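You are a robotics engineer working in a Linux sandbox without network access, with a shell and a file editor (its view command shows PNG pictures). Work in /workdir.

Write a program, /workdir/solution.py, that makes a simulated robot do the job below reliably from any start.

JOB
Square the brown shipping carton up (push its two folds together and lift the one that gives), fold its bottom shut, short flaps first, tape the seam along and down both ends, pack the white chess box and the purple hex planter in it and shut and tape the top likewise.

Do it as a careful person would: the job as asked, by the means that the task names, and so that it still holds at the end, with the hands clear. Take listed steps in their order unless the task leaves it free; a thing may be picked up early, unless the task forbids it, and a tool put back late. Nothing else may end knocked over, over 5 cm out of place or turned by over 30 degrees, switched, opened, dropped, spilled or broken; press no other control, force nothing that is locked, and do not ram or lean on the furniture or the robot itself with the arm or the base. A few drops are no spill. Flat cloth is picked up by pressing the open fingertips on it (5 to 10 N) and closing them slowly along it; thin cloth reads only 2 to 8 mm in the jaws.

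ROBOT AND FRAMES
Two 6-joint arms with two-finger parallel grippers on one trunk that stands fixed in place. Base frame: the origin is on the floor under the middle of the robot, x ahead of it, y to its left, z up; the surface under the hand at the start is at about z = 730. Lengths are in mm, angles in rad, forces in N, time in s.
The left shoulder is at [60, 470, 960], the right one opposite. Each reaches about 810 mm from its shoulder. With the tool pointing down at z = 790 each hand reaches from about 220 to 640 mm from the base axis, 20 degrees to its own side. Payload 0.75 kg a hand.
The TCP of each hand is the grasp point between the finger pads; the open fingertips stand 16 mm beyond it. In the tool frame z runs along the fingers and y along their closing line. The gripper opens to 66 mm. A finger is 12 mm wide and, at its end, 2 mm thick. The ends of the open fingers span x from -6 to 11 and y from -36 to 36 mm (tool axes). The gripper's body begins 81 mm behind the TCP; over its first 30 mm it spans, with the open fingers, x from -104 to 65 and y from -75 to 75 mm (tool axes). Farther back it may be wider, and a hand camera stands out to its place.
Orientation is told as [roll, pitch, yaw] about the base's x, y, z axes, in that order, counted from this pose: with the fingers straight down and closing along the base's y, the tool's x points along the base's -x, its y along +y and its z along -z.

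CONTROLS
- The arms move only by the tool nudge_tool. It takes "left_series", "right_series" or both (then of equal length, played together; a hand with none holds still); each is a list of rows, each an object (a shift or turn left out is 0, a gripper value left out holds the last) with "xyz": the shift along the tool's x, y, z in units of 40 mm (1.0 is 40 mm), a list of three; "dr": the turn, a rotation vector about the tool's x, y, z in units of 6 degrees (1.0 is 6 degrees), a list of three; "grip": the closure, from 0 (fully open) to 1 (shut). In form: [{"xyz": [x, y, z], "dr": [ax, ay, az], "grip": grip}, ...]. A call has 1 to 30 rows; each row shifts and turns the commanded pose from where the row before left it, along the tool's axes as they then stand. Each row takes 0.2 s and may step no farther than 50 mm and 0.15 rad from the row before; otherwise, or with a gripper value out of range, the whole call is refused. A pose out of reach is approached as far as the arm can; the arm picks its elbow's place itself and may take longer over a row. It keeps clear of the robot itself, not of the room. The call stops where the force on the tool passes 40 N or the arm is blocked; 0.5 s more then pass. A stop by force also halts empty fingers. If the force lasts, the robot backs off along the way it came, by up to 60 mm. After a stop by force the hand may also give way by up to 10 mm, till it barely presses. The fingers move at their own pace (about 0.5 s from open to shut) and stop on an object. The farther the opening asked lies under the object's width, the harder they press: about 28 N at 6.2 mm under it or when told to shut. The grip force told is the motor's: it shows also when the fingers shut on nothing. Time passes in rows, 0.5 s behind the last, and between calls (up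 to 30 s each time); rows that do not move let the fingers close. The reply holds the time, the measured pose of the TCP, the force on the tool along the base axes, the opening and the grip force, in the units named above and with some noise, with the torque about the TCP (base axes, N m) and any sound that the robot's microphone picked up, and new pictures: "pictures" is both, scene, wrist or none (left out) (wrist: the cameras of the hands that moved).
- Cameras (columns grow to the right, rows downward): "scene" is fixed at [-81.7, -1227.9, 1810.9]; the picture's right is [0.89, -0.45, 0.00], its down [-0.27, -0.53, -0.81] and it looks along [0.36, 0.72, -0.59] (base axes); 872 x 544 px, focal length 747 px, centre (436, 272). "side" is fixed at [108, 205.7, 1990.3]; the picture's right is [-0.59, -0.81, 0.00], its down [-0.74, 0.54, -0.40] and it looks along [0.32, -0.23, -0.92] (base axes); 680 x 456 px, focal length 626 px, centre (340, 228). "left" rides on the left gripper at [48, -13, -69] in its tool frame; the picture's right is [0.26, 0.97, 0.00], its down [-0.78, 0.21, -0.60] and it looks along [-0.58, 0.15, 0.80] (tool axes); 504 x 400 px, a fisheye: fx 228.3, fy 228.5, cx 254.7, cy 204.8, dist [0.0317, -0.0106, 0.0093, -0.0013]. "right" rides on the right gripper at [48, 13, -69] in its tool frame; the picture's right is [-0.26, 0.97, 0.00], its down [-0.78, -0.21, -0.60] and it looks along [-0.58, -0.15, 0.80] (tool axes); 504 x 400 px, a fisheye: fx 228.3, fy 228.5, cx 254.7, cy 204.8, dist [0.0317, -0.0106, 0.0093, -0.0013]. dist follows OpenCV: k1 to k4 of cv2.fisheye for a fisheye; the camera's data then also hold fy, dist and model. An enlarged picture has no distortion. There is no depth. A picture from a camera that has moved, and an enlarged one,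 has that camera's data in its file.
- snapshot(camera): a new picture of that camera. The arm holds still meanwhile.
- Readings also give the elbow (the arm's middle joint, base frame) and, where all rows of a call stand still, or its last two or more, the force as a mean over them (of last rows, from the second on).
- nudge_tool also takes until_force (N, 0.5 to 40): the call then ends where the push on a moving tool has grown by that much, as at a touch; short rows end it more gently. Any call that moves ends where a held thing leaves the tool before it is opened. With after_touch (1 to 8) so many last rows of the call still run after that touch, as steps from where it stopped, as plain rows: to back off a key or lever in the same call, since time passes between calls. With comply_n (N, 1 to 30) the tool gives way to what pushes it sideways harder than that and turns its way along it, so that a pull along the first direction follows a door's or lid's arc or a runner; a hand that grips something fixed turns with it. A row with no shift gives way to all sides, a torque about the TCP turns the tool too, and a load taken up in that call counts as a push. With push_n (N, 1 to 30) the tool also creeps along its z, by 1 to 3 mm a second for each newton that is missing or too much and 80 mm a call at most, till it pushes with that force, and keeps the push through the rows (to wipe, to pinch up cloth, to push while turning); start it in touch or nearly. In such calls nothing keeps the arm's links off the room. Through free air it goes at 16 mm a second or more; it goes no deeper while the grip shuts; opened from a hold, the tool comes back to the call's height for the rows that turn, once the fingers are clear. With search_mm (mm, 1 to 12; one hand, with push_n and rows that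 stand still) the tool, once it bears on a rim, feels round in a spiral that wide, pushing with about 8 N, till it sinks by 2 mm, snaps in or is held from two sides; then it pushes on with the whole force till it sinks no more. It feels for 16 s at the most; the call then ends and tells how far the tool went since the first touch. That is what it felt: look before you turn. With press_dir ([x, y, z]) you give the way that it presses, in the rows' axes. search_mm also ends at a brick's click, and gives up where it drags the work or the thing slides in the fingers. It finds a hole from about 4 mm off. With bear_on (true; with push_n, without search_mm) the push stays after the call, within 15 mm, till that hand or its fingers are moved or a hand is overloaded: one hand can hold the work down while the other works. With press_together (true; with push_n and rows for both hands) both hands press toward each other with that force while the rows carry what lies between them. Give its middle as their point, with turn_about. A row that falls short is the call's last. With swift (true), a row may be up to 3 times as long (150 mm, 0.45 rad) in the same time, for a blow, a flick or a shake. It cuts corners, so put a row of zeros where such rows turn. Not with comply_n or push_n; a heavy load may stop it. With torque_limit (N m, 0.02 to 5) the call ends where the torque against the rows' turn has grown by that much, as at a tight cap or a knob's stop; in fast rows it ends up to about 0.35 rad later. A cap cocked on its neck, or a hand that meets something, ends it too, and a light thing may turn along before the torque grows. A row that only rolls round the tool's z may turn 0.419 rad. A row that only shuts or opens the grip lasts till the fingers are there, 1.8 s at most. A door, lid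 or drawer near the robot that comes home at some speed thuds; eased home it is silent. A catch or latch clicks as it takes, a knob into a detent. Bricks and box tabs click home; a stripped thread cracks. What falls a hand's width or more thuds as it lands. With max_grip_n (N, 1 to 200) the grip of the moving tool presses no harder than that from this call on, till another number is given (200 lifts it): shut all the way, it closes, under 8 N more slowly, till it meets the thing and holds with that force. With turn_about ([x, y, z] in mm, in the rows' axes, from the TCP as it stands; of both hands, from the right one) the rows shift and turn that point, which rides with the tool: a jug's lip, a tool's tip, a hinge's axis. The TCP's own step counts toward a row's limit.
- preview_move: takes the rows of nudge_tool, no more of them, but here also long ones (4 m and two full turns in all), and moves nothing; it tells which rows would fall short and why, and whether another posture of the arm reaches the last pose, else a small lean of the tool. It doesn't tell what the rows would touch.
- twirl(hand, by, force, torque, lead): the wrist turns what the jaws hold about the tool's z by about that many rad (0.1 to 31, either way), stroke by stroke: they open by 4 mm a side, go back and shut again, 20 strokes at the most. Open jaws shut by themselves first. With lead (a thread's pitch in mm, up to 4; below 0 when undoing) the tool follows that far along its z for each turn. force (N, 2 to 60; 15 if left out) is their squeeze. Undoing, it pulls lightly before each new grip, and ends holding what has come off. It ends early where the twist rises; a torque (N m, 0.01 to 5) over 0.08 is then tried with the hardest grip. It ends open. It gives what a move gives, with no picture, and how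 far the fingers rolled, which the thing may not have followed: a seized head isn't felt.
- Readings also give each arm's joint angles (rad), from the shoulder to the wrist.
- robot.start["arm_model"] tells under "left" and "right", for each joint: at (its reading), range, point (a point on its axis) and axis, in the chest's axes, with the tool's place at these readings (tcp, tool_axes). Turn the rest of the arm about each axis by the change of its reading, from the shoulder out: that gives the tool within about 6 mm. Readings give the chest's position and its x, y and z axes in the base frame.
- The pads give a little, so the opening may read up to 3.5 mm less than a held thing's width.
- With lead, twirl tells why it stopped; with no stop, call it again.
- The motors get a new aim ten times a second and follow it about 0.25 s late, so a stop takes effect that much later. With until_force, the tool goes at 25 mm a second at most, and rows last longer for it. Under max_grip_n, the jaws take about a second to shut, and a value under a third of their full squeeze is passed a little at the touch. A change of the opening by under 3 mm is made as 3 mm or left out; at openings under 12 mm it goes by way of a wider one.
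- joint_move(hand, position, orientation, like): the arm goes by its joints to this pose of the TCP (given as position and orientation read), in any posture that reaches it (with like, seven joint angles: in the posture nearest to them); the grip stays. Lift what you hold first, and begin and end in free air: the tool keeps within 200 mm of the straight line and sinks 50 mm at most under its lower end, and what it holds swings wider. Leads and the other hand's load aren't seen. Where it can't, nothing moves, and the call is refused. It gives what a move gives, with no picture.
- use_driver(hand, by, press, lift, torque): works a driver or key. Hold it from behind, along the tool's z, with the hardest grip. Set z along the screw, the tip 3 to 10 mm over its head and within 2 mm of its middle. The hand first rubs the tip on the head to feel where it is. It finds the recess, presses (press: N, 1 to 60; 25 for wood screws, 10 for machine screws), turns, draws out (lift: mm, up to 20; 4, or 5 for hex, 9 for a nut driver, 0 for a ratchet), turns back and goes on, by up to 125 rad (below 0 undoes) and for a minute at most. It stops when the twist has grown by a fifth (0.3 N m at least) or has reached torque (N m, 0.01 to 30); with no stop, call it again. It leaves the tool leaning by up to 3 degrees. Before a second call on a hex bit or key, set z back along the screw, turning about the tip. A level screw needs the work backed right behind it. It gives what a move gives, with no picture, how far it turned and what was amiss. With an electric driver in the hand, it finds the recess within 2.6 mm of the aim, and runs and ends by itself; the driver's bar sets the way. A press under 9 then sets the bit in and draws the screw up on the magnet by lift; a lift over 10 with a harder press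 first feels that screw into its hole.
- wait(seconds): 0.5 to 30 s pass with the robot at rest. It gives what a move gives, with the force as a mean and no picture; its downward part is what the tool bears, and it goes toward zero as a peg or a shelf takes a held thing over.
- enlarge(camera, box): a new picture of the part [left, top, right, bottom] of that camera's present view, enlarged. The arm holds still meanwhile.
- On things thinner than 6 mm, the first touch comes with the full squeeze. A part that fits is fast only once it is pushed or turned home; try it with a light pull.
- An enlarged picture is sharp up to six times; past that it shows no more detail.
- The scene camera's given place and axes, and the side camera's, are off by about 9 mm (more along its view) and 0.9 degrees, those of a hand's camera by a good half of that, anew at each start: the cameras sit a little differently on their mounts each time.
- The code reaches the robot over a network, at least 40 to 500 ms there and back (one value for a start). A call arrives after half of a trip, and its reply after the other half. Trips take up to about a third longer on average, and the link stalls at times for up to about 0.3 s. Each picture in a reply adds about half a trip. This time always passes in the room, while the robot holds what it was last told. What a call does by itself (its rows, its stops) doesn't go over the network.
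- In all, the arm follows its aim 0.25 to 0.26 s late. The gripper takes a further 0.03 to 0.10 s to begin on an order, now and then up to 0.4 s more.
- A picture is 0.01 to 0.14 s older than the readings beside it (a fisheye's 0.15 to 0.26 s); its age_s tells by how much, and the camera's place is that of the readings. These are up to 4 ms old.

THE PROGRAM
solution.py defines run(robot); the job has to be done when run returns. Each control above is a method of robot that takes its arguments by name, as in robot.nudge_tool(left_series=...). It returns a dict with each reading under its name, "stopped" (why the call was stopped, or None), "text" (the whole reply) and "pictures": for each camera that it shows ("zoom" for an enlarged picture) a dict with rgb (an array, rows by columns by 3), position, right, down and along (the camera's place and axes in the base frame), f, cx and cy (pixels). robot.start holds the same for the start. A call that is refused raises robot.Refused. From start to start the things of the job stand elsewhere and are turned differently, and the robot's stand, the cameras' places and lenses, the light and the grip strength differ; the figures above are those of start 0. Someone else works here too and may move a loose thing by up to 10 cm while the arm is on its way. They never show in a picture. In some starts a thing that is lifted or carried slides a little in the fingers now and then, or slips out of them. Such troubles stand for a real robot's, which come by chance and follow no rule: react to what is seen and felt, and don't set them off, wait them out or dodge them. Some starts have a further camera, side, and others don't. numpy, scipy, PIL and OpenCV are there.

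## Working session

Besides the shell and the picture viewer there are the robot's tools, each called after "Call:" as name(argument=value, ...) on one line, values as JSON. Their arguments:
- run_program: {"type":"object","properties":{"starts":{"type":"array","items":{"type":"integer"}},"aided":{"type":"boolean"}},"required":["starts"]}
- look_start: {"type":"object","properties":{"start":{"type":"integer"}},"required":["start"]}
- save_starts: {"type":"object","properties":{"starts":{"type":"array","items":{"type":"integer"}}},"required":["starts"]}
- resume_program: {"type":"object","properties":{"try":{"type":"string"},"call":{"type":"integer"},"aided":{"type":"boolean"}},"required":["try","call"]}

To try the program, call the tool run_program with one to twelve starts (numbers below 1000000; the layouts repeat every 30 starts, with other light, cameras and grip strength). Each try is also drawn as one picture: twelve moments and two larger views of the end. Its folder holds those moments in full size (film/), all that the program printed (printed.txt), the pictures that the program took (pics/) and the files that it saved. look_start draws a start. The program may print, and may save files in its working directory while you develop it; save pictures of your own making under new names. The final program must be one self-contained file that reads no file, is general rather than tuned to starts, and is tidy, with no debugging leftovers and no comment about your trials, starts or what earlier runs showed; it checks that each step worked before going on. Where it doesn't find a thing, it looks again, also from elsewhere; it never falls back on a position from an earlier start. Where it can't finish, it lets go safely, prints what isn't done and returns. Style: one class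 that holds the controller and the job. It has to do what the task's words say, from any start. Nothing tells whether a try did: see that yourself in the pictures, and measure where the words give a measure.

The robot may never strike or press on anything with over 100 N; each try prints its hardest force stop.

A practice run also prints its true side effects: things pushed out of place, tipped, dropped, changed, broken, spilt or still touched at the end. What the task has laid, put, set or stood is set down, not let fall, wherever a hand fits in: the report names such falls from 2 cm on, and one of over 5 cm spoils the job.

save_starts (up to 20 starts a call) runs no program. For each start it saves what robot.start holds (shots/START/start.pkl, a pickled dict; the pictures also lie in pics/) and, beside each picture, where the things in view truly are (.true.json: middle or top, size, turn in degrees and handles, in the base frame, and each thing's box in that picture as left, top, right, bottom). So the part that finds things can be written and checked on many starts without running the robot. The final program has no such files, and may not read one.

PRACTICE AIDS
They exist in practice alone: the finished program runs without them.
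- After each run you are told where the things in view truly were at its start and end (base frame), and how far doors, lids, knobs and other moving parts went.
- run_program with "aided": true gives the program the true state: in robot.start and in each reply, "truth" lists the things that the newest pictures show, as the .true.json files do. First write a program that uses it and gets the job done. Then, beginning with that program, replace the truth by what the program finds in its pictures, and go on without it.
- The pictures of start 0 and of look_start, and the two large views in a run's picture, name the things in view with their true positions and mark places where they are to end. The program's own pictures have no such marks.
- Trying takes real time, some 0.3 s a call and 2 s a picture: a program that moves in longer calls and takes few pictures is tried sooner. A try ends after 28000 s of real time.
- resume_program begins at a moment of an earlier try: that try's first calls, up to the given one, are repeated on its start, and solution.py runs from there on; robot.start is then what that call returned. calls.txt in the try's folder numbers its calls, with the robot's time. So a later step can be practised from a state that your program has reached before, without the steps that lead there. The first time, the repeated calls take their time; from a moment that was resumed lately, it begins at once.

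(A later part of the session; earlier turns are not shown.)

```bash
cd /workdir; cat src/40_carry.py src/80_flip.py src/85_pack.py src/90_job.py src/99_tail.py
```

```text
    # ------------------------------------------------------------------ taking and carrying

    # The opening at which the fingers hold each thing, and how hard they may press it.
    HOLDS = {"chess box": (51, 18), "planter": (47, 12), "tape gun": (22, 16)}

    @staticmethod
    def holding(place, grip):
        """The hand's pose for a thing in this place; grip is that pose in the thing's axes."""
        return Way(place.p + place.R @ grip.p, place.R @ grip.R)

    def take(self, name, hand, grips, ahead, width=None):
        """Grasps a thing by the best (cost, grip); ahead gives the (cost, poses) that may follow for a place and a grip."""
        for _ in range(6):
            place = self.places[name]
            plans = []
            for cost, grip in grips:
                way = self.holding(place, grip)
                plans += [(cost + more, [Way(way.p - way.R[:, 2] * 55, way.R, 0), way, *later])
                          for more, later in ahead(place, grip)]
            above, way, *later = self.choose(hand, plans, (name, "table", "back of the table"))
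            grip = Way((way.p - place.p) @ place.R, place.R.T @ way.R)
            self.travel(hand, above)
            if not self.locate(name, [self.look(hand)], place.p, known=True):
                self.find(name, hand)
                continue
            now = self.holding(self.places[name], grip)
            if norm(now.p - way.p) > 15 or norm(twist(now.R.T @ way.R)) > 0.15:
                continue
            self.move(**{hand: Way(now.p - now.R[:, 2] * 36, now.R)})
            self.settle(hand)
            if self.move(**{hand: now}, step=12):
                self.grip(hand, 1, self.HOLDS[name][1])
                if abs(self.width(hand) - (width or self.HOLDS[name][0])) < 8:
                    self.bear(name, hand, grip)
                    self.grasps[name], moved = grip, now.p - way.p
                    return grip, [Way(pose.p + moved, pose.R) for pose in later]
            self.let_go(hand)
            self.find(name, hand)
        raise Unfinished(f"the {name} can't be grasped")

    def bear(self, name, hand, grip):
        """Notes that a thing now rides with a hand."""
        self.things.pop(name, None)
        self.carried[hand] = name
        balls = []
        for part in (part for part in self.SHAPES[name] if part.tint is not None):
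            half = part.body.half
            radius, count = np.sort(half)[1] + 3, int(np.ceil(half.max() / np.sort(half)[1]))
            along = part.R[:, half.argmax()] * max(half.max() - radius * 0.7, 0)
            balls += [(*((part.p + along * share - grip.p) @ grip.R), radius)
                      for share in (np.linspace(-1, 1, count) if count > 1 else [0])]
        self.held[hand] = vec(balls)

    def see_held(self, name, hand, view, grip, spread, turns=((0, 0),)):
        """How a thing lies in a hand, where it swivels, twists and slides; None if the picture doesn't show it."""
        camera = self.mount(hand, self.errors[hand][6:])

        def made(x):
            return Way(grip.p + x[:3], spin(np.radians(x[3:])) @ grip.R)

        def stage(x):
            p, R = made(x)[:2]
            return [(camera, self.placed(name, -p @ R, R.T))]

        found = max((self.fit([view], stage, vec(0, 0, 0, 0, *turned), vec(spread), (32, 24, 16, 10, 6, 4, 3))
                     for turned in turns), key=lambda found: found.count)
        self.last = found
        return made(found.x) if found.share > 0.45 else None

    def emptied(self, hand):
        self.carried[hand], self.held[hand], self.load[hand], self.point[hand] = None, np.zeros((0, 4)), None, self.FINGERTIP

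    def check_hands(self):
        """Raises Slipped where the fingers have shut on the thing that they were carrying."""
        for hand, name in self.carried.items():
            if name and self.width(hand) < self.HOLDS[name][0] - 12:
                self.note(name, self.pose(hand)[0] * LEVEL + Z * TABLE, turn(Z, heading(self.places[name].R[:, 0])))
                self.gun_fallen |= name == "tape gun"
                self.emptied(hand)
                log("SLIP", name, self.pose(hand)[0], self.reading["clock"])
                raise Slipped(f"the {name} has slipped out of the {hand} hand")

    def let_go(self, hand, back=55):
        self.emptied(hand)
        self.grip(hand, 0)
        self.move(**{hand: self.shifted(hand, -self.goal[hand].R[:, 2] * back)}, step=20)

    def put_back(self, hand):
        """Sets what a hand still carries down where it was taken."""
        name = self.carried[hand]
        if name:
            way = self.holding(self.places[name], self.grasps[name])
            with suppress(Slipped):
                self.travel(hand, Way(way.p + Z * 110, way.R), 25)
                self.move(**{hand: way}, step=8)
                self.note(name, *self.places[name][:2])
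                self.let_go(hand)

    def clear_table(self):
        """Moves the two things that are to be packed to either side of the room that the hands need."""
        names = sorted(("chess box", "planter"), key=lambda name: self.places[name].p[0])
        spots = dict(zip(names, (vec(290, 195, TABLE), vec(510, 195, TABLE))))
        if norm(self.places[names[1]].p - spots[names[0]]) < norm(self.places[names[0]].p - spots[names[1]]):
            names.reverse()
        for name, other in (names, names[::-1]):
            for _ in range(6):
                place = self.places[name]
                if norm(place.p - spots[name]) < 25 and (name == "planter" or abs(place.R[0, 0]) < 0.3):
                    break
                try:
                    self.shift(name, "left", spots[name], self.places[other].p)
                except Unfinished:
                    self.park("left")
                    self.shift(name, "right", spots[name], self.places[other].p)
                    self.park("right")
            else:
                raise Unfinished(f"the {name} can't be moved aside")

    def shift(self, name, hand, spot, obstacle):
        """Carries a thing to a spot close above the table; where that is out of reach, a little toward the middle."""
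        yaws, offsets = ((0, 180), (0, -30, 30)) if name == "chess box" else (range(0, 360, 60), (0,))
        grips = [(abs(tilt) + 3 * abs(lean) + abs(offset) / 2,
                  Way(vec(offset, 0, 29 + abs(lean) / 3), turn(Z, yaw) @ turn(Y, tilt) @ turn(X, lean) @ DOWN))
                 for yaw in yaws for offset in offsets for tilt in range(-48, 49, 12) for lean in range(-20, 21, 10)]

        def ahead(place, grip):
            across = wrap(90 - heading(place.R[:, 0]), 180)
            turns = (across, across - 180 * np.sign(across)) if name == "chess box" else (0, -40, 40)
            nearer = place.p + 70 * unit(vec(400, 130, TABLE) - place.p)
            for cost, end, by in [(abs(by) / 10, spot, by) for by in turns] + [(300, nearer, 0)]:
                line = place.p + (end - place.p) * np.linspace(0, 1, 7)[:, None]
                lift = Z * (48 if np.linalg.norm(line[1:] - obstacle, axis=1).min() < 95 else 16)
                places = [*(Way(p + lift, turn(Z, by * k / 6) @ place.R) for k, p in enumerate(line)),
                          Way(end + Z, turn(Z, by) @ place.R)]
                yield cost, [self.holding(later, grip) for later in places]

        grip, ways = self.take(name, hand, grips, ahead)
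        with suppress(Slipped):
            if self.move(**{hand: ways[:-1]}, step=25):
                self.move(**{hand: ways[-1]}, step=10)
        p, R = self.pose(hand)
        self.note(name, (p - R @ grip.R.T @ grip.p) * LEVEL + Z * TABLE, turn(Z, heading(R @ grip.R[0])))
        self.let_go(hand)
        if not self.locate(name, [self.look(hand)], self.places[name].p):
            self.find(name, hand)

    # ------------------------------------------------------------------ turning the carton over

    PACK_PLACE = vec(380, 0, 0)
    DIAGONAL = np.degrees(np.arctan2(WIDTH + 2 * PLY, LENGTH + 2 * PLY))

    def clasp(self, middle, azimuth, roll, force=0, back=0, tilt=23):
        """The open hands astride two opposite corners, rolled about the level diagonal between these (90 to -90)."""
        up = -np.cross(toward(azimuth), Z) * cos(roll) + Z * sin(roll)
        reach = np.hypot(self.LENGTH, self.WIDTH) / 2 + 5.5 - 33 * sin(2 * self.DIAGONAL) + back
        tilt, ways = tilt * sin(roll), {}
        for hand, ahead in zip(HANDS, (-toward(azimuth), toward(azimuth))):
            across = np.cross(ahead, up)
            R = frame(ahead * cos(tilt) - up * sin(tilt), across)
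            edge = vec(2.5 + 8.5 * np.clip(tilt / 9, -1, 1), 0, 16)
            ways[hand] = Way(middle - ahead * reach + across * 33 * cos(2 * self.DIAGONAL) - R @ edge, R, 0, ahead * force)
        return ways

    def move_both(self, poses, step):
        return self.move(**{hand: [pose[hand] for pose in poses] for hand in HANDS}, step=step)

    def flip(self, force=11):
        """Clasps the carton between both hands, lifts it, turns it bottom down and sets it down."""
        self.see_standing()
        self.park("right")
        rim, along, _ = self.rim()
        middle, azimuth = rim - Z * 58, heading(along) - self.DIAGONAL
        for hand in HANDS:
            self.travel(hand, self.clasp(middle + Z * 25, azimuth, 90, back=70, tilt=28)[hand])
        self.move(**self.clasp(middle, azimuth, 90, back=14), step=20)
        for hand in HANDS:
            self.settle(hand)
        self.probe("near")
        self.move(**self.clasp(middle, azimuth, 90), step=6)
        self.probe("touch")
        self.move(**self.clasp(middle, azimuth, 90, force), step=6)
        self.probe("squeezed")
        lifted, end = middle + Z * 25, self.PACK_PLACE + Z * (middle[2] + 25)
        self.move_both([self.clasp(lifted + (end - lifted) * share, azimuth + (90 - azimuth) * share, 90, force)
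                        for share in np.linspace(0, 1, 5)], 15)
        self.probe("carried")
        for rolls in np.split(np.arange(82.5, -91, -7.5), 4):
            self.move_both([self.clasp(self.PACK_PLACE + Z * (TABLE + 25 + max(115 * sin(roll), -68 * sin(roll)) + 122 * cos(roll)),
                                       90, roll, force) for roll in rolls], 25)
            self.probe(f"rolled {rolls[-1]}")
        low = self.PACK_PLACE + Z * (TABLE + 70)
        self.move(**self.clasp(low - Z * 3, 90, -90, force), step=6)
        self.probe("down")
        self.move_both([self.clasp(low, 90, -90, back=back) for back in (0, 45)], 8)
        self.move(**self.clasp(low + Z * 60, 90, -90, back=90, tilt=30))
        self.probe("clear")
        M = turn(Y, 180) @ turn(Z, 90 - azimuth)
        self.note_carton(self.rested(self.carton._replace(p=self.PACK_PLACE, R=M @ self.carton.R)))
        self.park("right")
        self.see_standing("left")

    # ------------------------------------------------------------------ packing

    def packing_grips(self, name):
        """Grips at a thing's top that leave room for the hand, which has to lean to get between the flaps."""
        yaws, offset, height, tilt = (((0, 180), -38, 43, 5) if name == "chess box" else (range(0, 360, 60), 4, 42, 22))
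        return [Way(turn(Z, yaw) @ vec(offset, 0, height), turn(Z, yaw) @ turn(Y, tilt) @ turn(Z, 180) @ DOWN) for yaw in yaws]

    def far_side(self):
        """The way from the carton's middle to the long wall that lies away from the left arm."""
        across = self.rim()[2]
        return across * np.sign(across @ (self.carton.p - self.SHOULDER["left"]))

    def dip(self, from_wall, height, along=0):
        """The left hand's pose over the carton's floor, with its camera side low, this far from the far wall."""
        far = self.far_side()
        return Way(self.carton.p * LEVEL + far * (self.WIDTH / 2 - from_wall) + self.rim()[1] * along + Z * (TABLE + height),
                   frame(far * sin(22) - Z * cos(22), np.cross(Z, far)))

    def see_packed(self, name, guess):
        """Notes where a thing lies in the carton; tells whether the pictures show it there."""
        views = []
        for side in (Z, Z + 0.25 * self.rim()[1], Z - 0.25 * self.rim()[1]):
            views.append(self.peek("left", self.carton.p, side, 230))
            self.note_carton(self.fit_carton(views, self.carton).carton)
            cameras = [self.camera(view.hand, view.q) for view in views]

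            def stage(x):
                parts = [part._replace(tint=self.PALE) if part.tint is self.WHITE else part
                         for part in self.placed(name, guess.p + x[:3], turn(Z, x[3]) @ guess.R)]
                return [(camera, parts + hiding(self.things["carton"])) for camera in cameras]

            found = self.fit(views, stage, np.zeros(4), vec(10, 10, 3, 8), (16, 12, 8, 5, 3))
            log("packed", found.share, found.count, found.x)
            if found.share > 0.5 and found.count > 10:
                self.places[name] = Way(guess.p + found.x[:3], turn(Z, found.x[3]) @ guess.R)
                return True
        return False

    def pack(self, name, floor):
        """Sets a thing down in the middle of the carton, where the short flaps will pass it."""
        self.find(name, "left")
        camera_side = heading(-self.far_side())
        grips = [(abs(wrap(heading(self.places[name].R @ grip.R[:, 0]) - camera_side)), grip) for grip in self.packing_grips(name)]
        grip, lifted = self.take(name, "left", grips,
                                 lambda place, grip: [(0, [self.holding(Way(place.p + Z * 50, place.R), grip)])])
        self.move(left=lifted, step=15)
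        self.item(name, "lifted")
        self.travel("left", self.dip(60, 275), 25)
        view = self.look("left")
        self.note_carton(self.fit_carton([view], self.carton).carton)
        seen = self.see_held(name, "left", view, grip, (4, 1.5, 3, 3, 8, 4))
        log("held", self.last.share, self.last.count, self.last.x)
        grip = seen or grip
        R = self.dip(0, 0).R @ grip.R.T
        corners = self.corners(name, -R @ grip.p, R)
        reach, along = corners @ self.far_side(), -corners.mean(0) @ self.rim()[1]
        from_wall, height = max(reach.max() + 2, 38), max(floor - TABLE - corners[:, 2].min() - 1, 74)
        self.move(left=self.dip(from_wall + 6, 262, along), step=15)
        self.settle("left", 1.5)
        self.item(name, "above")
        self.move(left=[self.dip(from_wall + 6, 185, along), self.dip(from_wall, 148, along)], step=12)
        self.settle("left", 1.5)
        self.item(name, "in")
        self.move(left=self.dip(from_wall, height + 12, along), step=10)
        self.settle("left", 2.5, Z[None])
        self.item(name, "low")
        self.move(left=self.dip(from_wall, height, along), step=4)
        self.item(name, "down")
        p, hand = self.pose("left")
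        self.emptied("left")
        self.grip("left", 0)
        self.item(name, "open")
        self.move(left=self.shifted("left", Z * 130), step=20)
        guess = Way((p - hand @ grip.R.T @ grip.p) * LEVEL + Z * floor, turn(Z, heading(hand @ grip.R[0])))
        self.item(name, "left")
        if not self.see_packed(name, guess):
            raise Unfinished(f"the {name} isn't where it was put")

    def pack_things(self):
        """Lays the chess box across the carton's floor and stands the planter on it."""
        for name, floor in (("chess box", TABLE + 4), ("planter", TABLE + 42)):
            for _ in range(4):
                with suppress(Slipped):
                    self.pack(name, floor)
                    break
            else:
                raise Unfinished(f"the {name} keeps slipping")
            self.mark(name)
        self.park("left")
        self.see_standing()

    def place_carton(self, slack=1):
        """Drags the carton by a flap that stands up to where the gun reaches all of its seam."""
        for _ in range(6):
            by, off = wrap(self.WORK_HEADING - heading(self.carton.R[:, 0]), 180), (self.WORK_PLACE - self.carton.p) * LEVEL
            end = self.upper_end()
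            flaps = [(flap, angle) for flap, angle in zip(self.panels(self.carton)[1 + end::3], self.carton.flaps[end]) if angle < 55]
            if not flaps or abs(by) < 4 * slack and norm(off) < 14 * slack:
                return
            plans, slack = [], 1
            for (flap, angle), side, tilt, turned in product(flaps, (1, -1), (-15, 0, 15), {by, wrap(by + 180) if abs(by) > 60 else by}):
                _, reach, face = flap.R.T
                spot, R = flap.p + reach * (0.8 * angle - 12) - self.carton.p, turn(face, tilt) @ frame(-reach, side * face)
                drag = [Way(self.carton.p + off * share + turn(Z, turned * share) @ spot + Z * 3, turn(Z, turned * share) @ R)
                        for share in np.linspace(0, 1, 7)]
                plans.append((abs(tilt) + abs(turned) / 10 - flap.body.half[0] / 2.5 + 2 * angle,
                              [Way(drag[0].p + reach * 90, R, 0.3 + angle / 150), Way(drag[0].p - Z * 3, R), *drag]))
            above, pinch, *drag = self.choose("right", plans)
            self.travel("right", above)
            self.settle("right")
            self.move(right=pinch, step=15)
            self.grip("right", 1)
            self.probe("pinched")
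            self.move(right=drag, step=10)
            self.probe("dragged")
            self.move(right=self.shifted("right", -Z * 3))
            self.grip("right", above.grip)
            turned = drag[-1].R @ pinch.R.T
            self.move(right=self.shifted("right", turned @ (above.p - pinch.p)))
            self.note_carton(self.carton._replace(p=self.carton.p + off, R=turned @ self.carton.R))
            self.see_standing("right", [wall for wall in (2, 3) if self.carton.flaps[end, wall] > 12])
        raise Unfinished("the carton can't be brought to its place")

    # ------------------------------------------------------------------ the job

    def lay_out(self):
        self.clear_table()
        self.travel("left", Way(vec(400, 150, 920), DOWN))
        self.see_flat()
        self.arrange_flat()

    def withdraw(self):
        """Sets down what the hands still hold, and takes them away from the work."""
        for hand in ("right", "left"):
            with suppress(Unfinished, Slipped, self.robot.Refused):
                self.put_back(hand)
                self.let_go(hand)
            with suppress(Unfinished, Slipped, self.robot.Refused):
                self.park(hand)

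    def run(self):
        steps = (("finding the things", self.take_stock), ("laying the flat out", self.lay_out),
                 ("squaring the carton", self.square), ("standing it up", self.stand_up),
                 ("shutting and taping its bottom", self.seal), ("turning it over", self.flip),
                 ("packing it", self.pack_things), ("turning it to the gun", self.place_carton),
                 ("shutting and taping its top", self.seal))
        for index, (name, step) in enumerate(steps):
            if index < self.first: continue
            try:
                step()
            except (Unfinished, Slipped, self.robot.Refused) as trouble:
                log(traceback.format_exc()[-500:], getattr(self, "lastfit", ""))
                print(f"Not done: {', '.join(name for name, _ in steps[index:])} ({trouble}).")
                return self.withdraw()
            self.mark(f"step{index}")
        for hand in HANDS:
            self.park(hand)
        print("The carton is packed, shut and taped.")

def run(robot):
    CartonPacker(robot).run()
```

```bash
cd /workdir; cat src/20_see.py src/25_shapes.py src/30_survey.py
```

```text
    # ------------------------------------------------------------------ the cameras

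    FIELD = 1.1  # radius of a fisheye's picture, in focal lengths
    CELL = 4.0
    MOUNT = {"left": (vec(47.8, -12.8, -69.4), spin((-0.545, -0.4195, 1.262))),
             "right": (vec(47.8, 12.8, -69.4), spin((-0.449, -0.5824, 1.759)))}
    FINGER = solid([(-1.35, -0.2, 15), (8.8, -0.2, 15), (-1.35, 1.4, 15), (8.4, 1.4, 15), (-15.1, 3.4, -25),
                    (19, 3.4, -25), (16.8, 17.8, -25), (-11, 17.8, -25)], 4.0, -20)
    KNUCKLE = solid([(-15, 3, -24), (20, 3, -24), (17, 18, -22), (-30, 5, -64), (26, 3, -60), (-12, 18, -22),
                     (21, 38, -32), (21, 47, -48), (22, 47, -75), (-22, 47, -75), (-24, 4, -75), (22, 4, -75)])
    RAIL = Part(block(48, 170, 40), vec(0, 0, -91), np.eye(3), None)
    CARD, PURPLE = vec(1, -0.5, -0.5), vec(0.2, -0.4, 0.2)
    WHITE, PALE = vec(0.8, -1.9, 1.2), vec(-0.5, 0, 1)  # white against the table, and against card
    BLUE, ORANGE, BLACK = vec(-0.4, 0, 0.4), vec(0.5, 0, -0.5), vec(-0.15, -0.15, -0.15)

    @staticmethod
    def project(view, d):
        """Pixels of points given in the camera's axes."""
        radius = np.hypot(d[..., 0], d[..., 1]) + 1e-9
        angle = np.arctan2(radius, d[..., 2])
        return view.centre + view.focal * d[..., :2] * (np.interp(angle, *view.lens) / radius)[..., None]

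    @staticmethod
    def pick(image, pixels):
        """Values of an image between its pixels."""
        flat = pixels.reshape(-1, 2).astype(np.float32)
        padded = np.resize(flat, (len(flat) // 256 + 1, 256, 2))
        values = cv2.remap(image, padded, None, cv2.INTER_LINEAR, borderMode=cv2.BORDER_CONSTANT)
        return values.reshape(-1, *image.shape[2:])[:len(flat)].reshape(*pixels.shape[:-1], *image.shape[2:])

    def camera(self, hand, q, errors=None):
        """Where a hand's camera truly is, and its axes, at these readings of the joints."""
        errors = self.errors[hand] if errors is None else errors
        p, R = self.forward(hand, q + errors[:6])
        eye, axes = self.mount(hand, errors[6:])
        return p + R @ eye, R @ axes

    def mount(self, hand, errors):
        eye, axes = self.MOUNT[hand]
        return eye + errors[:3], spin(errors[3:]) @ axes

    def fingers(self, width, body):
        return [Part(body, Y * side * width / 2, np.diag([1.0, side, 1.0]), self.BLACK) for side in (1, -1)]

    def develop(self, hand, picture):
        """A hand's picture as log colours, with its lens and the readings that belong to it."""
        angles = np.linspace(0, np.pi, 1200)
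        bent = angles * (1 + sum(k * np.minimum(angles, 1.3) ** (2 * i + 2) for i, k in enumerate(picture["dist"])))
        view = SimpleNamespace(hand=hand, q=self.angles(hand), width=self.width(hand), lens=(angles, bent),
                               focal=vec(picture["f"], picture["fy"]), centre=vec(picture["cx"], picture["cy"]) - 0.5)
        view.colour = np.log(cv2.GaussianBlur(np.asarray(picture["rgb"], np.float32), (0, 0), 0.6) + 20)
        own, other = (self.balls(h, self.true_angles(h), with_load=False) for h in (hand, HANDS[hand == "left"]))
        view.arms = [np.concatenate([a[-4:], b]) for a, b in zip(own, other)]
        self.mask(view)
        return view

    def mask(self, view, hand_hides=True):
        """Marks where the picture shows the room, and not the lens's rim or the robot."""
        rows, columns = view.colour.shape[:2]
        d = (np.stack(np.meshgrid(np.arange(1.5, columns, 4), np.arange(1.5, rows, 4)), -1) - view.centre) / view.focal
        radius = np.linalg.norm(d, axis=-1, keepdims=True) + 1e-9
        angle = np.interp(radius, *view.lens[::-1])
        eye, axes = self.mount(view.hand, self.errors[view.hand][6:])
        rays = np.concatenate([d / radius * np.sin(angle), np.cos(angle)], -1) @ axes.T
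        clear = radius[..., 0] < self.FIELD
        if hand_hides:
            for part in [self.RAIL, *self.fingers(view.width, self.FINGER), *self.fingers(view.width, self.KNUCKLE)]:
                clear &= np.isinf(self.depths(eye, rays, part))
            place, turned = self.camera(view.hand, view.q)
            sights = (view.arms[0] - place) @ turned @ axes.T
            clear &= (rays @ sights.T < np.sqrt(np.abs((sights ** 2).sum(1) - view.arms[1] ** 2))).all(-1)
        view.clear = cv2.erode(cv2.resize(np.float32(clear), (columns, rows)), np.ones((3, 3), np.uint8), borderValue=0)

    def peek(self, hand, target, side=Z, distance=270):
        """A picture of a place from about that side of it, taken from a free pose near the hand's present one."""
        eye, axes = self.MOUNT[hand]
        sight, options = frame(axes[:, 2] - 0.3 * axes[:, 1], Y), []
        for _ in range(700):
            back = unit(unit(side) + self.dice.normal(size=3) * self.dice.uniform(0, 0.5))
            R = frame(-back, self.dice.normal(size=3)) @ sight.T
            farther = self.dice.uniform(0, 90)
            q = self.joints(hand, target + back * (distance + farther) - R @ eye, R)
            if q is not None and self.spare(hand, q) > 0.15:
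                options.append((900 * norm(back - unit(side)) + 1.5 * farther
                                + norm((q - self.true_angles(hand)) * self.EFFORT), q))
        for _, q in sorted(options, key=lambda option: option[0]):
            if self.clearance(hand, q) > 35:
                self.travel(hand, Way(*self.forward(hand, q), None if len(self.held[hand]) else 0))
                break
        return self.look(hand)

    def look(self, hand):
        """A picture from a hand, taken once the arm has come to rest."""
        self.call("wait", seconds=0.5)
        return self.develop(hand, self.call("snapshot", camera=hand)["pictures"][hand])

    @staticmethod
    def depths(eye, directions, part):
        """How many lengths of each direction away from the eye the part is met."""
        normals = part.body.faces[:, :3] @ part.R.T
        heights = normals @ (eye - part.p) + part.body.faces[:, 3]
        slopes = directions @ normals.T + 1e-12
        enter = np.where(slopes < 0, -heights / slopes, 0).max(-1)
        leave = np.where(slopes > 0, -heights / slopes, np.inf).min(-1)
        return np.where(enter < leave, enter, np.inf)

    def outline(self, view, camera, parts):
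        """The visible points on the parts' contours, with their pixels and the way outward there."""
        eye, axes = camera
        found = []
        for index, (body, p, R, tint) in enumerate(parts):
            if tint is None:
                continue
            local_eye = (eye - p) @ R
            facing = body.sides[..., :3] @ local_eye + body.sides[..., 3] > 0
            rim = facing[:, 0] != facing[:, 1]
            points, tangents = body.points[rim], body.tangents[rim]
            outward = np.cross(tangents, points - local_eye)
            outward *= (np.sign((outward * body.sides[rim, :, :3].sum(1)).sum(1))
                        / (np.linalg.norm(outward, axis=1) + 1e-9))[:, None]
            found.append((np.full(len(points), index), points, p + points @ R.T - eye, tangents @ R.T, outward @ R.T))
        owner, local, sight, tangent, outward = map(np.concatenate, zip(*found))
        pixel = self.project(view, sight @ axes)
        along = self.project(view, (sight + tangent) @ axes) - pixel
        across = along[:, ::-1] * vec(1, -1) / (np.linalg.norm(along, axis=1)[:, None] + 1e-9)
        across *= np.sign(((self.project(view, (sight + outward) @ axes) - pixel) * across).sum(1))[:, None]
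        distance = np.linalg.norm(sight, axis=1)
        near, far = (vec([self.depths(eye, sight + outward * gap, part) for part in parts]) for gap in (0.2, 2.5))
        tints = vec([np.zeros(3) if part.tint is None else part.tint for part in parts])
        inner = np.isfinite(far.min(0)) & (tints[far.argmin(0)] == tints[owner]).all(1)
        keep = (near.min(0) > 1 - 1.5 / distance) & ~(inner & (far.min(0) < 1 + 4 / distance))
        keep &= self.pick(view.clear, pixel) > 0.99
        return SimpleNamespace(owner=owner[keep], local=local[keep], pixel=pixel[keep], across=across[keep],
                               tint=tints[owner[keep]], inner=inner[keep])

    def match(self, view, camera, parts, reach):
        """Adds to the outline how far outward, within reach, the picture shows an edge, and how clearly."""
        rim = self.outline(view, camera, parts)
        blur = 2 + reach // 8
        steps = np.arange(-reach - blur, reach + blur + 1.0)
        pixels = rim.pixel[:, None] + rim.across[:, None] * steps[:, None]
        weights = np.where(rim.inner[:, None], 1 / 3, rim.tint)
        profile, clear = (self.pick(view.colour, pixels) * weights[:, None]).sum(2), self.pick(view.clear, pixels)
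        span = 2 * reach + 1
        contrast = sum(profile[:, blur - k:blur - k + span] - profile[:, blur + k:blur + k + span]
                       for k in range(1, blur + 1)) / blur
        contrast = np.where(rim.inner[:, None], np.abs(contrast), contrast)
        contrast *= np.minimum(clear[:, :span], clear[:, -span:]) > 0.99
        peak = np.zeros_like(contrast)
        peak[:, 1:-1] = contrast[:, 1:-1] * (contrast[:, 1:-1] >= np.maximum(contrast[:, :-2], contrast[:, 2:]))
        best = np.argmax(np.sqrt(np.maximum(peak, 0)) / (1 + (steps[blur:-blur] / reach) ** 2), 1).clip(1, span - 2)
        before, at, after = (contrast[np.arange(len(best)), best + k] for k in (-1, 0, 1))
        rim.offset = best - reach + np.clip((after - before) / (2 * (2 * at - before - after) + 1e-9), -0.5, 0.5)
        strength = peak[np.arange(len(best)), best]
        rim.trust = np.where(rim.inner, 0.4 * np.clip(strength / 0.1 - 0.4, 0, 1), np.clip(strength / 0.15 - 0.4, 0, 1))
        return rim

    def fit(self, views, stage, guess, spread, reaches=(24, 16, 10, 6, 4, 3)):
        """The parameters at which stage, which gives a camera and parts for each view, best meets the edges."""
        x = vec(guess)
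        for reach in reaches:
            rims = [self.match(view, *shown, reach) for view, shown in zip(views, stage(x))]

            def misses(values):
                out = []
                for view, rim, ((eye, axes), parts) in zip(views, rims, stage(values)):
                    p, R = (vec([part[k] for part in parts])[rim.owner] for k in (1, 2))
                    pixel = self.project(view, (p + np.einsum("nij,nj->ni", R, rim.local) - eye) @ axes)
                    out.append(((pixel - rim.pixel) * rim.across).sum(1) - rim.offset)
                return np.concatenate(out)

            miss, trust = misses(x), np.concatenate([rim.trust for rim in rims])
            slopes = np.column_stack([(misses(x + 0.01 * step) - miss) / 0.01 for step in np.diag(spread)])
            change, away = np.zeros(len(x)), (x - guess) / spread
            for scale in np.geomspace(reach, 0.6 + reach / 8, 6):
                weight = trust / (1 + ((miss + slopes @ change) / scale) ** 2) ** 2 / (1.2 + reach / 8) ** 2
                information = slopes.T @ (slopes * weight[:, None]) + np.eye(len(x))
                change = -np.linalg.solve(information, slopes.T @ (weight * miss) + away)
            x = x + change * spread
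        met = (np.abs(miss + slopes @ change) < 2) & (trust > 0.2)
        outer = ~np.concatenate([rim.inner for rim in rims])
        seen_in = np.repeat(np.arange(len(views)), [len(rim.inner) for rim in rims])
        hits, tries = (np.bincount(seen_in[chosen], minlength=len(views)) for chosen in (met & outer, outer))
        return SimpleNamespace(x=x, doubt=np.sqrt(np.diag(np.linalg.inv(information))) * spread, count=met.sum(),
                               score=np.where(met, 1, np.where(outer, -2, -0.5)).sum(),
                               share=hits.sum() / max(tries.sum(), 1), shares=(hits + 8) / (tries + 8))

    def sighting(self, view, points):
        """Where a view shows these points, and how well: near and steep is best."""
        eye, axes = self.camera(view.hand, view.q)
        pixels, sight = self.project(view, (points - eye) @ axes), eye - points
        return pixels, (self.pick(view.clear, pixels) > 0.99) * (300 * sight[..., 2] / (sight ** 2).sum(-1)) ** 4

    def colours(self, views, points):
        """The log colours, less the table's, that the views show at these points."""
        total, weights = 0, 1e-9
        for view in views:
            pixels, weight = self.sighting(view, points)
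            total = total + (self.pick(view.colour, pixels) - self.tone[view.hand]) * weight[..., None]
            weights = weights + weight
        return total / weights[..., None], weights > 0.01

    def grid(self, height):
        x, y = np.meshgrid(np.arange(160, 900, self.CELL), np.arange(-800, 480, self.CELL), indexing="ij")
        return np.stack([x, y, np.full_like(x, TABLE + height)], -1)

    def learn_tone(self, hand, views):
        """Notes the colour in which a hand's camera shows the table."""
        colours, seen = self.colours(views, self.grid(0)[15:95, 30:270])
        colours = colours[seen] + self.tone[hand]
        greenness = colours @ vec(-1, 1, 0)
        self.tone[hand] = np.median(colours[greenness >= np.percentile(greenness, 60)], 0)

    def find_patches(self, points, likeness, length, width):
        """The places where a rectangle fills a map of likeness (-1 to 1) well, the best first, and how it is turned there."""
        reach = np.hypot(length, width) / 2 + 25
        x, y = np.meshgrid(*[np.arange(-(reach // self.CELL), reach // self.CELL + 1) * self.CELL] * 2, indexing="ij")
        scores = []
        for yaw in range(0, 180, 5):
            beyond = np.maximum(np.abs(x * cos(yaw) + y * sin(yaw)) - length / 2,
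                                np.abs(y * cos(yaw) - x * sin(yaw)) - width / 2)
            inside, ring = beyond < 0, (beyond > 4) & (beyond < 24)
            kernel = np.float32(0.6 * inside / inside.sum() - 0.4 * ring / ring.sum())
            scores.append(cv2.filter2D(np.float32(likeness), -1, kernel, borderType=cv2.BORDER_CONSTANT).ravel())
        points, yaws, scores, found = points.reshape(-1, 3), 5 * np.argmax(scores, 0), np.max(scores, 0), []
        while len(found) < 4 and scores.max() > 0.25:
            found.append((points[scores.argmax()], yaws[scores.argmax()]))
            scores[np.linalg.norm(points - found[-1][0], axis=1) < length] = 0
        return found

    # ------------------------------------------------------------------ the things

    LENGTH, WIDTH, FLAP, PLY = 210.0, 140.0, 72.0, 3.8
    WALLS = {WIDTH: block(WIDTH + 2, 93.2, PLY), LENGTH: block(LENGTH + 2, 101, PLY)}
    FLAPS = {WIDTH: block(WIDTH - 4.5, FLAP, PLY), LENGTH: block(LENGTH - 4.5, FLAP, PLY)}
    ROLLER, ROLLER_RADIUS = vec(104.5, -57.5, 29), 13.0
    SHAPES = {
        "chess box": [Part(block(120.5, 52.5, 37), Z * 18.5, np.eye(3), WHITE),
                      Part(block(30, 52, 1), vec(-45, 0, 37), np.eye(3), BLACK)],
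        "planter": [Part(solid([toward(60 * k) * r + Z * z for k in range(6) for r, z in ((21.2, -21), (27.6, 21))], 6.0),
                         Z * 21, np.eye(3), PURPLE)],
        "tape gun": [Part(prism(53.7, 47, 32), Z * 28.5, np.eye(3), ORANGE),
                     Part(prism(53.7, 1, 48), Z * 52.5, np.eye(3), vec(0.4, 0.3, -0.3)),
                     *(Part(prism(radius, 0.6, 40), Z * z, np.eye(3), vec(-0.5, -0.1, 0.2))
                       for radius, z in ((37.2, 53.3), (35, 4.5))),
                     Part(solid([(x, y, z) for x, y in ((-94, -18), (-94, 39), (14, 39), (95, -31), (89, -40)) for z in (-1, 1)]),
                          vec(18, -24, 2), np.eye(3), None),
                     Part(block(104, 1, 47), vec(71.5, -20, 28.5), turn(Z, -62), None),
                     Part(block(132, 21.5, 28), vec(-125, -26.4, 28), np.eye(3), BLUE),
                     Part(prism(13.5, 53, 8), ROLLER, np.eye(3), BLACK)]}

    # How the gun may lie after a fall: on either face, or on either edge, on one of which it rolls.
    RESTS = [np.eye(3), turn(X, 180), turn(Y, -6.5) @ turn(X, 90), *(turn(Y, by) @ turn(X, -90) for by in (-21, -4, 14, 31, 48))]

    def hinges(self, carton):
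        """For each wall its middle, the way outward, its length and half its height."""
        u, v, w = carton.R.T
        d, n = u * cos(carton.angle) + w * sin(carton.angle), w * cos(carton.angle) - u * sin(carton.angle)
        return [(carton.p + shift + out * self.PLY / 2, out, length, half) for shift, out, length, half in (
            (-u * self.LENGTH / 2, n, self.WIDTH, 46.6), (u * self.LENGTH / 2, -n, self.WIDTH, 46.6),
            (-d * self.WIDTH / 2, -w, self.LENGTH, 50.5), (d * self.WIDTH / 2, w, self.LENGTH, 50.5))]

    def panels(self, carton):
        v, parts = carton.R[:, 1], []
        for (middle, out, length, half), folded in zip(self.hinges(carton), np.transpose(carton.flaps)):
            along = np.cross(v, out)
            parts.append(Part(self.WALLS[length], middle, np.column_stack([along, v, out]), self.CARD))
            for end, angle in zip((-v, v), folded):
                reach, face = end * cos(angle) - out * sin(angle), out * cos(angle) + end * sin(angle)
                parts.append(Part(self.FLAPS[length], middle + end * half + reach * self.FLAP / 2,
                                  np.column_stack([along, reach, face]), self.CARD))
        return parts

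    def placed(self, name, p, R):
        return [part._replace(p=p + R @ part.p, R=R @ part.R) for part in self.SHAPES[name]]

    def corners(self, name, p, R):
        return np.vstack([part.p + part.body.corners @ part.R.T for part in self.placed(name, p, R)])

    def lying(self, name, p, R):
        """The place of a thing that is turned so and has been let down on the table."""
        return Way(p * LEVEL + Z * (TABLE - min(self.corners(name, 0, R)[:, 2].min(), 0)), R)

    # What each thing is first found by: a patch's colour, its middle in the thing's axes, and its size.
    MARKS = {"carton": ((0.46, 0.08, -0.1), (0, 0, 10), (350, 245)),
             "chess box": ((0.68, 0.5, 0.58), (18, 0, 34), (88, 54)),
             "planter": ((-1.2, -1.9, -1.0), (0, 0, 28), (50, 50)),
             "tape gun": ((-0.35, -0.1, 0.4), (-120, -28, 40), (130, 28))}

    def likeness(self, views, points, colour):
        """How like a colour (-1 to 1) the views show these points; 0 where none shows them."""
        colours, seen = self.colours(views, points)
        metric = np.eye(3) - 0.65 / 3
        return seen * np.clip(3 - 5 * np.linalg.norm((colours - colour) @ metric, axis=-1) / norm(colour @ metric), -1, 1)

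    def spot(self, name, views, near=None):
        """The rough places (x, y, yaw) in which a thing may lie, going by the patch of its colour."""
        colour, middle, size = map(vec, self.MARKS[name])
        points = self.grid(middle[2])
        likeness = self.likeness(views, points, colour)
        if near is not None:
            likeness *= np.linalg.norm((points - near)[..., :2], axis=-1) < 170 + size[0]
        return [vec(*(p - turn(Z, yaw + more) @ middle)[:2], yaw + more)
                for p, yaw in self.find_patches(points, likeness, *size)
                for more in ((0, 20, 40) if name == "planter" else (0, 180))]

    def spot_fallen_gun(self, views, near):
        """The poses near a place in which the gun's handle and roll best cover what is blue and orange in the views."""
        marks = vec([(x, -26.4, 28) for x in (-75, -110, -145, -180)] + [toward(60 * k) * 44 + Z * 28 for k in range(6)])
        shifts = vec(list(product(range(-260, 261, 13), range(-260, 261, 13), [0])))
        views, poses = sorted(views, key=lambda view: -self.sighting(view, near + shifts)[1].clip(0, 0.3).sum())[:3], []
        for rest in self.RESTS:
            votes = []
            for yaw in range(0, 360, 15):
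                p, R = self.lying("tape gun", near, turn(Z, yaw) @ rest)[:2]
                warmth = self.colours(views, p + shifts[:, None] + marks @ R.T)[0] @ vec(1, 0, -1)
                scores = 2 * (-warmth[:, :4] - 0.2).clip(0, 0.3).sum(1) + (warmth[:, 4:] - 0.7).clip(0, 0.3).sum(1)
                scores = cv2.GaussianBlur(scores.reshape(41, 41), (0, 0), 0.6)
                votes.append((scores.max(), Way(p + shifts[scores.argmax()], R)))
            poses += [pose for _, pose in sorted(votes, key=lambda vote: -vote[0])[:3]]
        return poses

    def locate(self, name, views, near=None, known=False):
        """Notes where a thing lies on the table; tells whether the pictures show it. A known one was seen just now."""
        fallen, before = name == "tape gun" and self.gun_fallen, self.places.get(name)

        def tried(guess):
            corners = self.corners(name, guess.p, guess.R)
            best = sorted(views, key=lambda view: -self.sighting(view, corners)[1].sum())[:3]
            cameras = [self.camera(view.hand, view.q) for view in best]

            def made(x):
                return self.lying(name, guess.p + x[:3], turn(Z, x[3]) @ guess.R @ spin(np.radians(x[4:]) * fallen))

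            def stage(x):
                p, R = made(x)[:2]
                parts = self.placed(name, p + Z * x[2], R) + hiding(self.things.get("carton", []))
                return [(camera, parts) for camera in cameras]

            found = self.fit(best, stage, np.zeros(7), vec(12, 12, 1.5, 12, 2, 2, 8), (20, 20, 12, 8, 5, 3)[not fallen:])
            found.p, found.R = made(found.x)[:2]
            return found

        if fallen:
            guesses = [] if known else self.spot_fallen_gun(views, before.p if near is None else near)
        else:
            guesses = [Way(vec(x, y, TABLE), turn(Z, yaw)) for x, y, yaw in self.spot(name, views, near)]
        found = max(map(tried, guesses + [before] * bool(before)), key=lambda found: found.count * found.share ** 2, default=None)
        self.last = found
        if (found is None or found.count < (45 if fallen and not known else 15)
                or found.share < (0.45 if before and norm(before.p - found.p) < 4 else 0.6)):
            return False
        if name == "planter" and before:
            found.R = min((found.R @ turn(Z, by) for by in range(0, 360, 60)), key=lambda R: norm(R - before.R))
        self.note(name, found.p, found.R)
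        return True

    def note(self, name, p, R):
        self.places[name], self.things[name] = Way(p, R), self.placed(name, p, R)

    def seek(self, name, hand, place):
        """Looks for a thing near a place, from up to three sides."""
        views, home = [], unit((self.SHOULDER[hand] - place) * LEVEL)
        for bearing, distance in ((0, 230), (-70, 300), (70, 300)):
            views.append(self.peek(hand, place + Z * (120 if self.gun_fallen else 20), Z + 0.4 * turn(Z, bearing) @ home, distance))
            if self.locate(name, views, place):
                return True
        return False

    def find(self, name, hand):
        """Looks for a thing where it was last seen, then all over the table, then closely at what has its colour."""
        if name in self.places and self.seek(name, hand, self.places[name].p * LEVEL + Z * TABLE):
            return
        views = self.survey()
        if not self.locate(name, views) and not any(
                self.seek(name, hand, vec(x, y, TABLE)) for x, y, _ in self.spot(name, views)[::2]):
            raise Unfinished(f"the {name} isn't to be seen")

    def rested(self, carton, height=0.0):
        """The carton let down on the table."""
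        lowest = min(part.p[2] - np.abs(part.R[2]) @ part.body.half for part in self.panels(carton))
        return carton._replace(p=carton.p + Z * (TABLE + height - lowest))

    def note_carton(self, carton):
        self.carton, self.things["carton"] = carton, self.panels(carton)

    def fit_carton(self, views, guess, angle=0.01, flaps=0.01, reaches=(24, 16, 10, 6, 4, 3)):
        """The carton as the views show it; angle and flaps tell how far these may differ from the guess."""
        cameras = [self.camera(view.hand, view.q) for view in views]

        def made(x):
            return self.rested(Carton(guess.p + x[:3], turn(Z, x[3]) @ guess.R, guess.angle + x[4],
                                      guess.flaps + x[5:].reshape(2, 4)), x[2])

        def stage(x):
            parts = self.panels(made(x))
            return [(camera, parts) for camera in cameras]

        spread = np.concatenate([(25, 25, 1, 10, angle), np.broadcast_to(flaps, (2, 4)).ravel()])
        found = self.fit(views, stage, np.zeros(13), spread, reaches)
        found.carton = made(found.x)
        return found

    # ------------------------------------------------------------------ the survey

    # Joint angles from which the hands look at the table; they differ enough to tell each joint's error.
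    SURVEY = {"left": ((0.96, 0.35, 1.45, -0.64, 1.35, -1.7), (0.86, 0.92, 0.8, -0.08, 0.64, -2.09),
                       (1.3, 0.97, 0.86, -1.24, 0.52, -2.5), (1.27, 0.4, 1.76, -1.21, 0.99, -0.37),
                       (1.27, 0.48, 1.44, 0.44, 0.75, 0.81), (0.75, 0.97, 0.7, 0.83, 1.63, 0.13),
                       (0.61, 0.78, 1.24, 1.18, 1.41, -0.17)),
              "right": ((0.72, 0.89, 0.81, -0.12, 1.36, 2.46), (1.21, 0.01, 2.11, -0.23, 1.37, 0.42),
                        (0.98, 0.11, 2.55, -2.64, 0.78, -1.41), (1.06, 0.84, 1.16, -1.08, 1.62, -1.55),
                        (0.08, 0, 2.31, -0.38, 0.43, -1.54), (-0.02, 0, 2.03, -0.74, 0.66, -2.12),
                        (-0.13, 0.54, 1.63, 0.82, 1.87, -0.18))}
    ERROR_SPREAD = vec(0.02, 0.02, 0.02, 0.05, 0.05, 0.035, 7, 7, 7, 0.01, 0.01, 0.01)
    FLAT_MIDDLE = TABLE + 6.3

    def park(self, hand):
        self.travel(hand, Way(self.SHOULDER[hand] + vec(270, 0, 90), DOWN, 0))

    def survey(self):
        views = []
        self.park("right")
        for hand in HANDS:
            for q in self.SURVEY[hand]:
                if self.clearance(hand, q + self.errors[hand][:6]) > 0:
                    self.travel(hand, Way(*self.forward(hand, q + self.errors[hand][:6]), 0))
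                    views.append(self.look(hand))
            self.park(hand)
        return views

    def flat(self, x, y, yaw):
        return Carton(vec(x, y, self.FLAT_MIDDLE), turn(Z, yaw), 2.0, np.zeros((2, 4)))

    def face_slots(self, views, place):
        """Turns a flat's place by half a turn where its dark slots lie on the other side of its middle."""
        flat = self.flat(*place)
        slots = vec([[(side * 35 + x, y, 5) for x in range(-6, 7) for y in (-105, -90, -75, -60, 60, 75, 90, 105)]
                     for side in (-1, 1)])
        depth = np.zeros(2)
        for view in views:
            colours, seen = self.colours([view], flat.p + slots @ flat.R.T)
            light, seen = colours.mean(-1).reshape(2, 13, 8), seen.reshape(2, 13, 8).all(1)
            depth += ((light.max(1) - light.min(1)) * seen).sum(1)
        return place + vec(0, 0, 180 * (depth[1] > depth[0]))

    def calibrate(self, views):
        """Finds the errors of the joints' readings and of the cameras' mounts, and where the flat lies."""
        own = []
        for hand in HANDS:
            taken = [view for view in views if view.hand == hand]
            mean = SimpleNamespace(**vars(taken[0]))
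            mean.colour = np.log(np.mean([np.exp(view.colour) for view in taken], 0))
            self.mask(mean, hand_hides=False)
            own.append(mean)
            self.errors[hand][6:] = self.fit(
                [mean], lambda x: [(self.mount(hand, x), self.fingers(mean.width, self.FINGER))], np.zeros(6),
                self.ERROR_SPREAD[6:], (32, 24, 16, 10, 6, 4)).x
            for view in taken:
                self.mask(view)
            self.learn_tone(hand, taken)

        def stage(x):
            errors, panels = {"left": x[:12], "right": x[12:24]}, self.panels(self.flat(*x[24:]))
            return ([(self.camera(view.hand, view.q, errors[view.hand]), panels) for view in views]
                    + [(self.mount(view.hand, errors[view.hand][6:]), self.fingers(view.width, self.FINGER))
                       for view in own])

        places = self.spot("carton", views)
        if not places:
            raise Unfinished("the flat carton isn't to be seen")
        place = places[0]
        for reaches, slack in (((48, 40, 32, 24, 16, 10, 6), vec([1] * 6 + [0.1] * 6)), ((8, 6, 4, 3, 3), 1)):
            spread = np.concatenate([self.ERROR_SPREAD * slack, self.ERROR_SPREAD * slack, (40, 40, 15)])
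            found = self.fit(views + own, stage, np.concatenate([*self.errors.values(), place]), spread, reaches)
            self.errors = {"left": found.x[:12], "right": found.x[12:24]}
            place = self.face_slots(views, found.x[24:])
        for hand in HANDS:
            self.goal[hand] = Way(*self.pose(hand))
        return self.flat(*place), found

    def take_stock(self):
        """Looks the table over, calibrates the arms and finds the things."""
        self.anchor()
        self.things = {"back of the table": [Part(block(300, 540, height), vec(x, -215, TABLE + height / 2), np.eye(3), None)
                                             for x, height in ((785, 90), (840, 280))],
                       "unseen things": [Part(block(900, 1800, 60), vec(450, 0, TABLE + 30), np.eye(3), None)]}
        for _ in range(3):
            views = self.survey()
            flat, found = self.calibrate(views)
            if found.share > 0.8 and found.shares.min() > 0.55:
                break
        else:
            raise Unfinished("the pictures of the flat carton don't agree")
        self.note_carton(flat)
        for name in self.SHAPES:
            if not self.locate(name, views):
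                self.find(name, HANDS[name == "tape gun"])
        del self.things["unseen things"]
```

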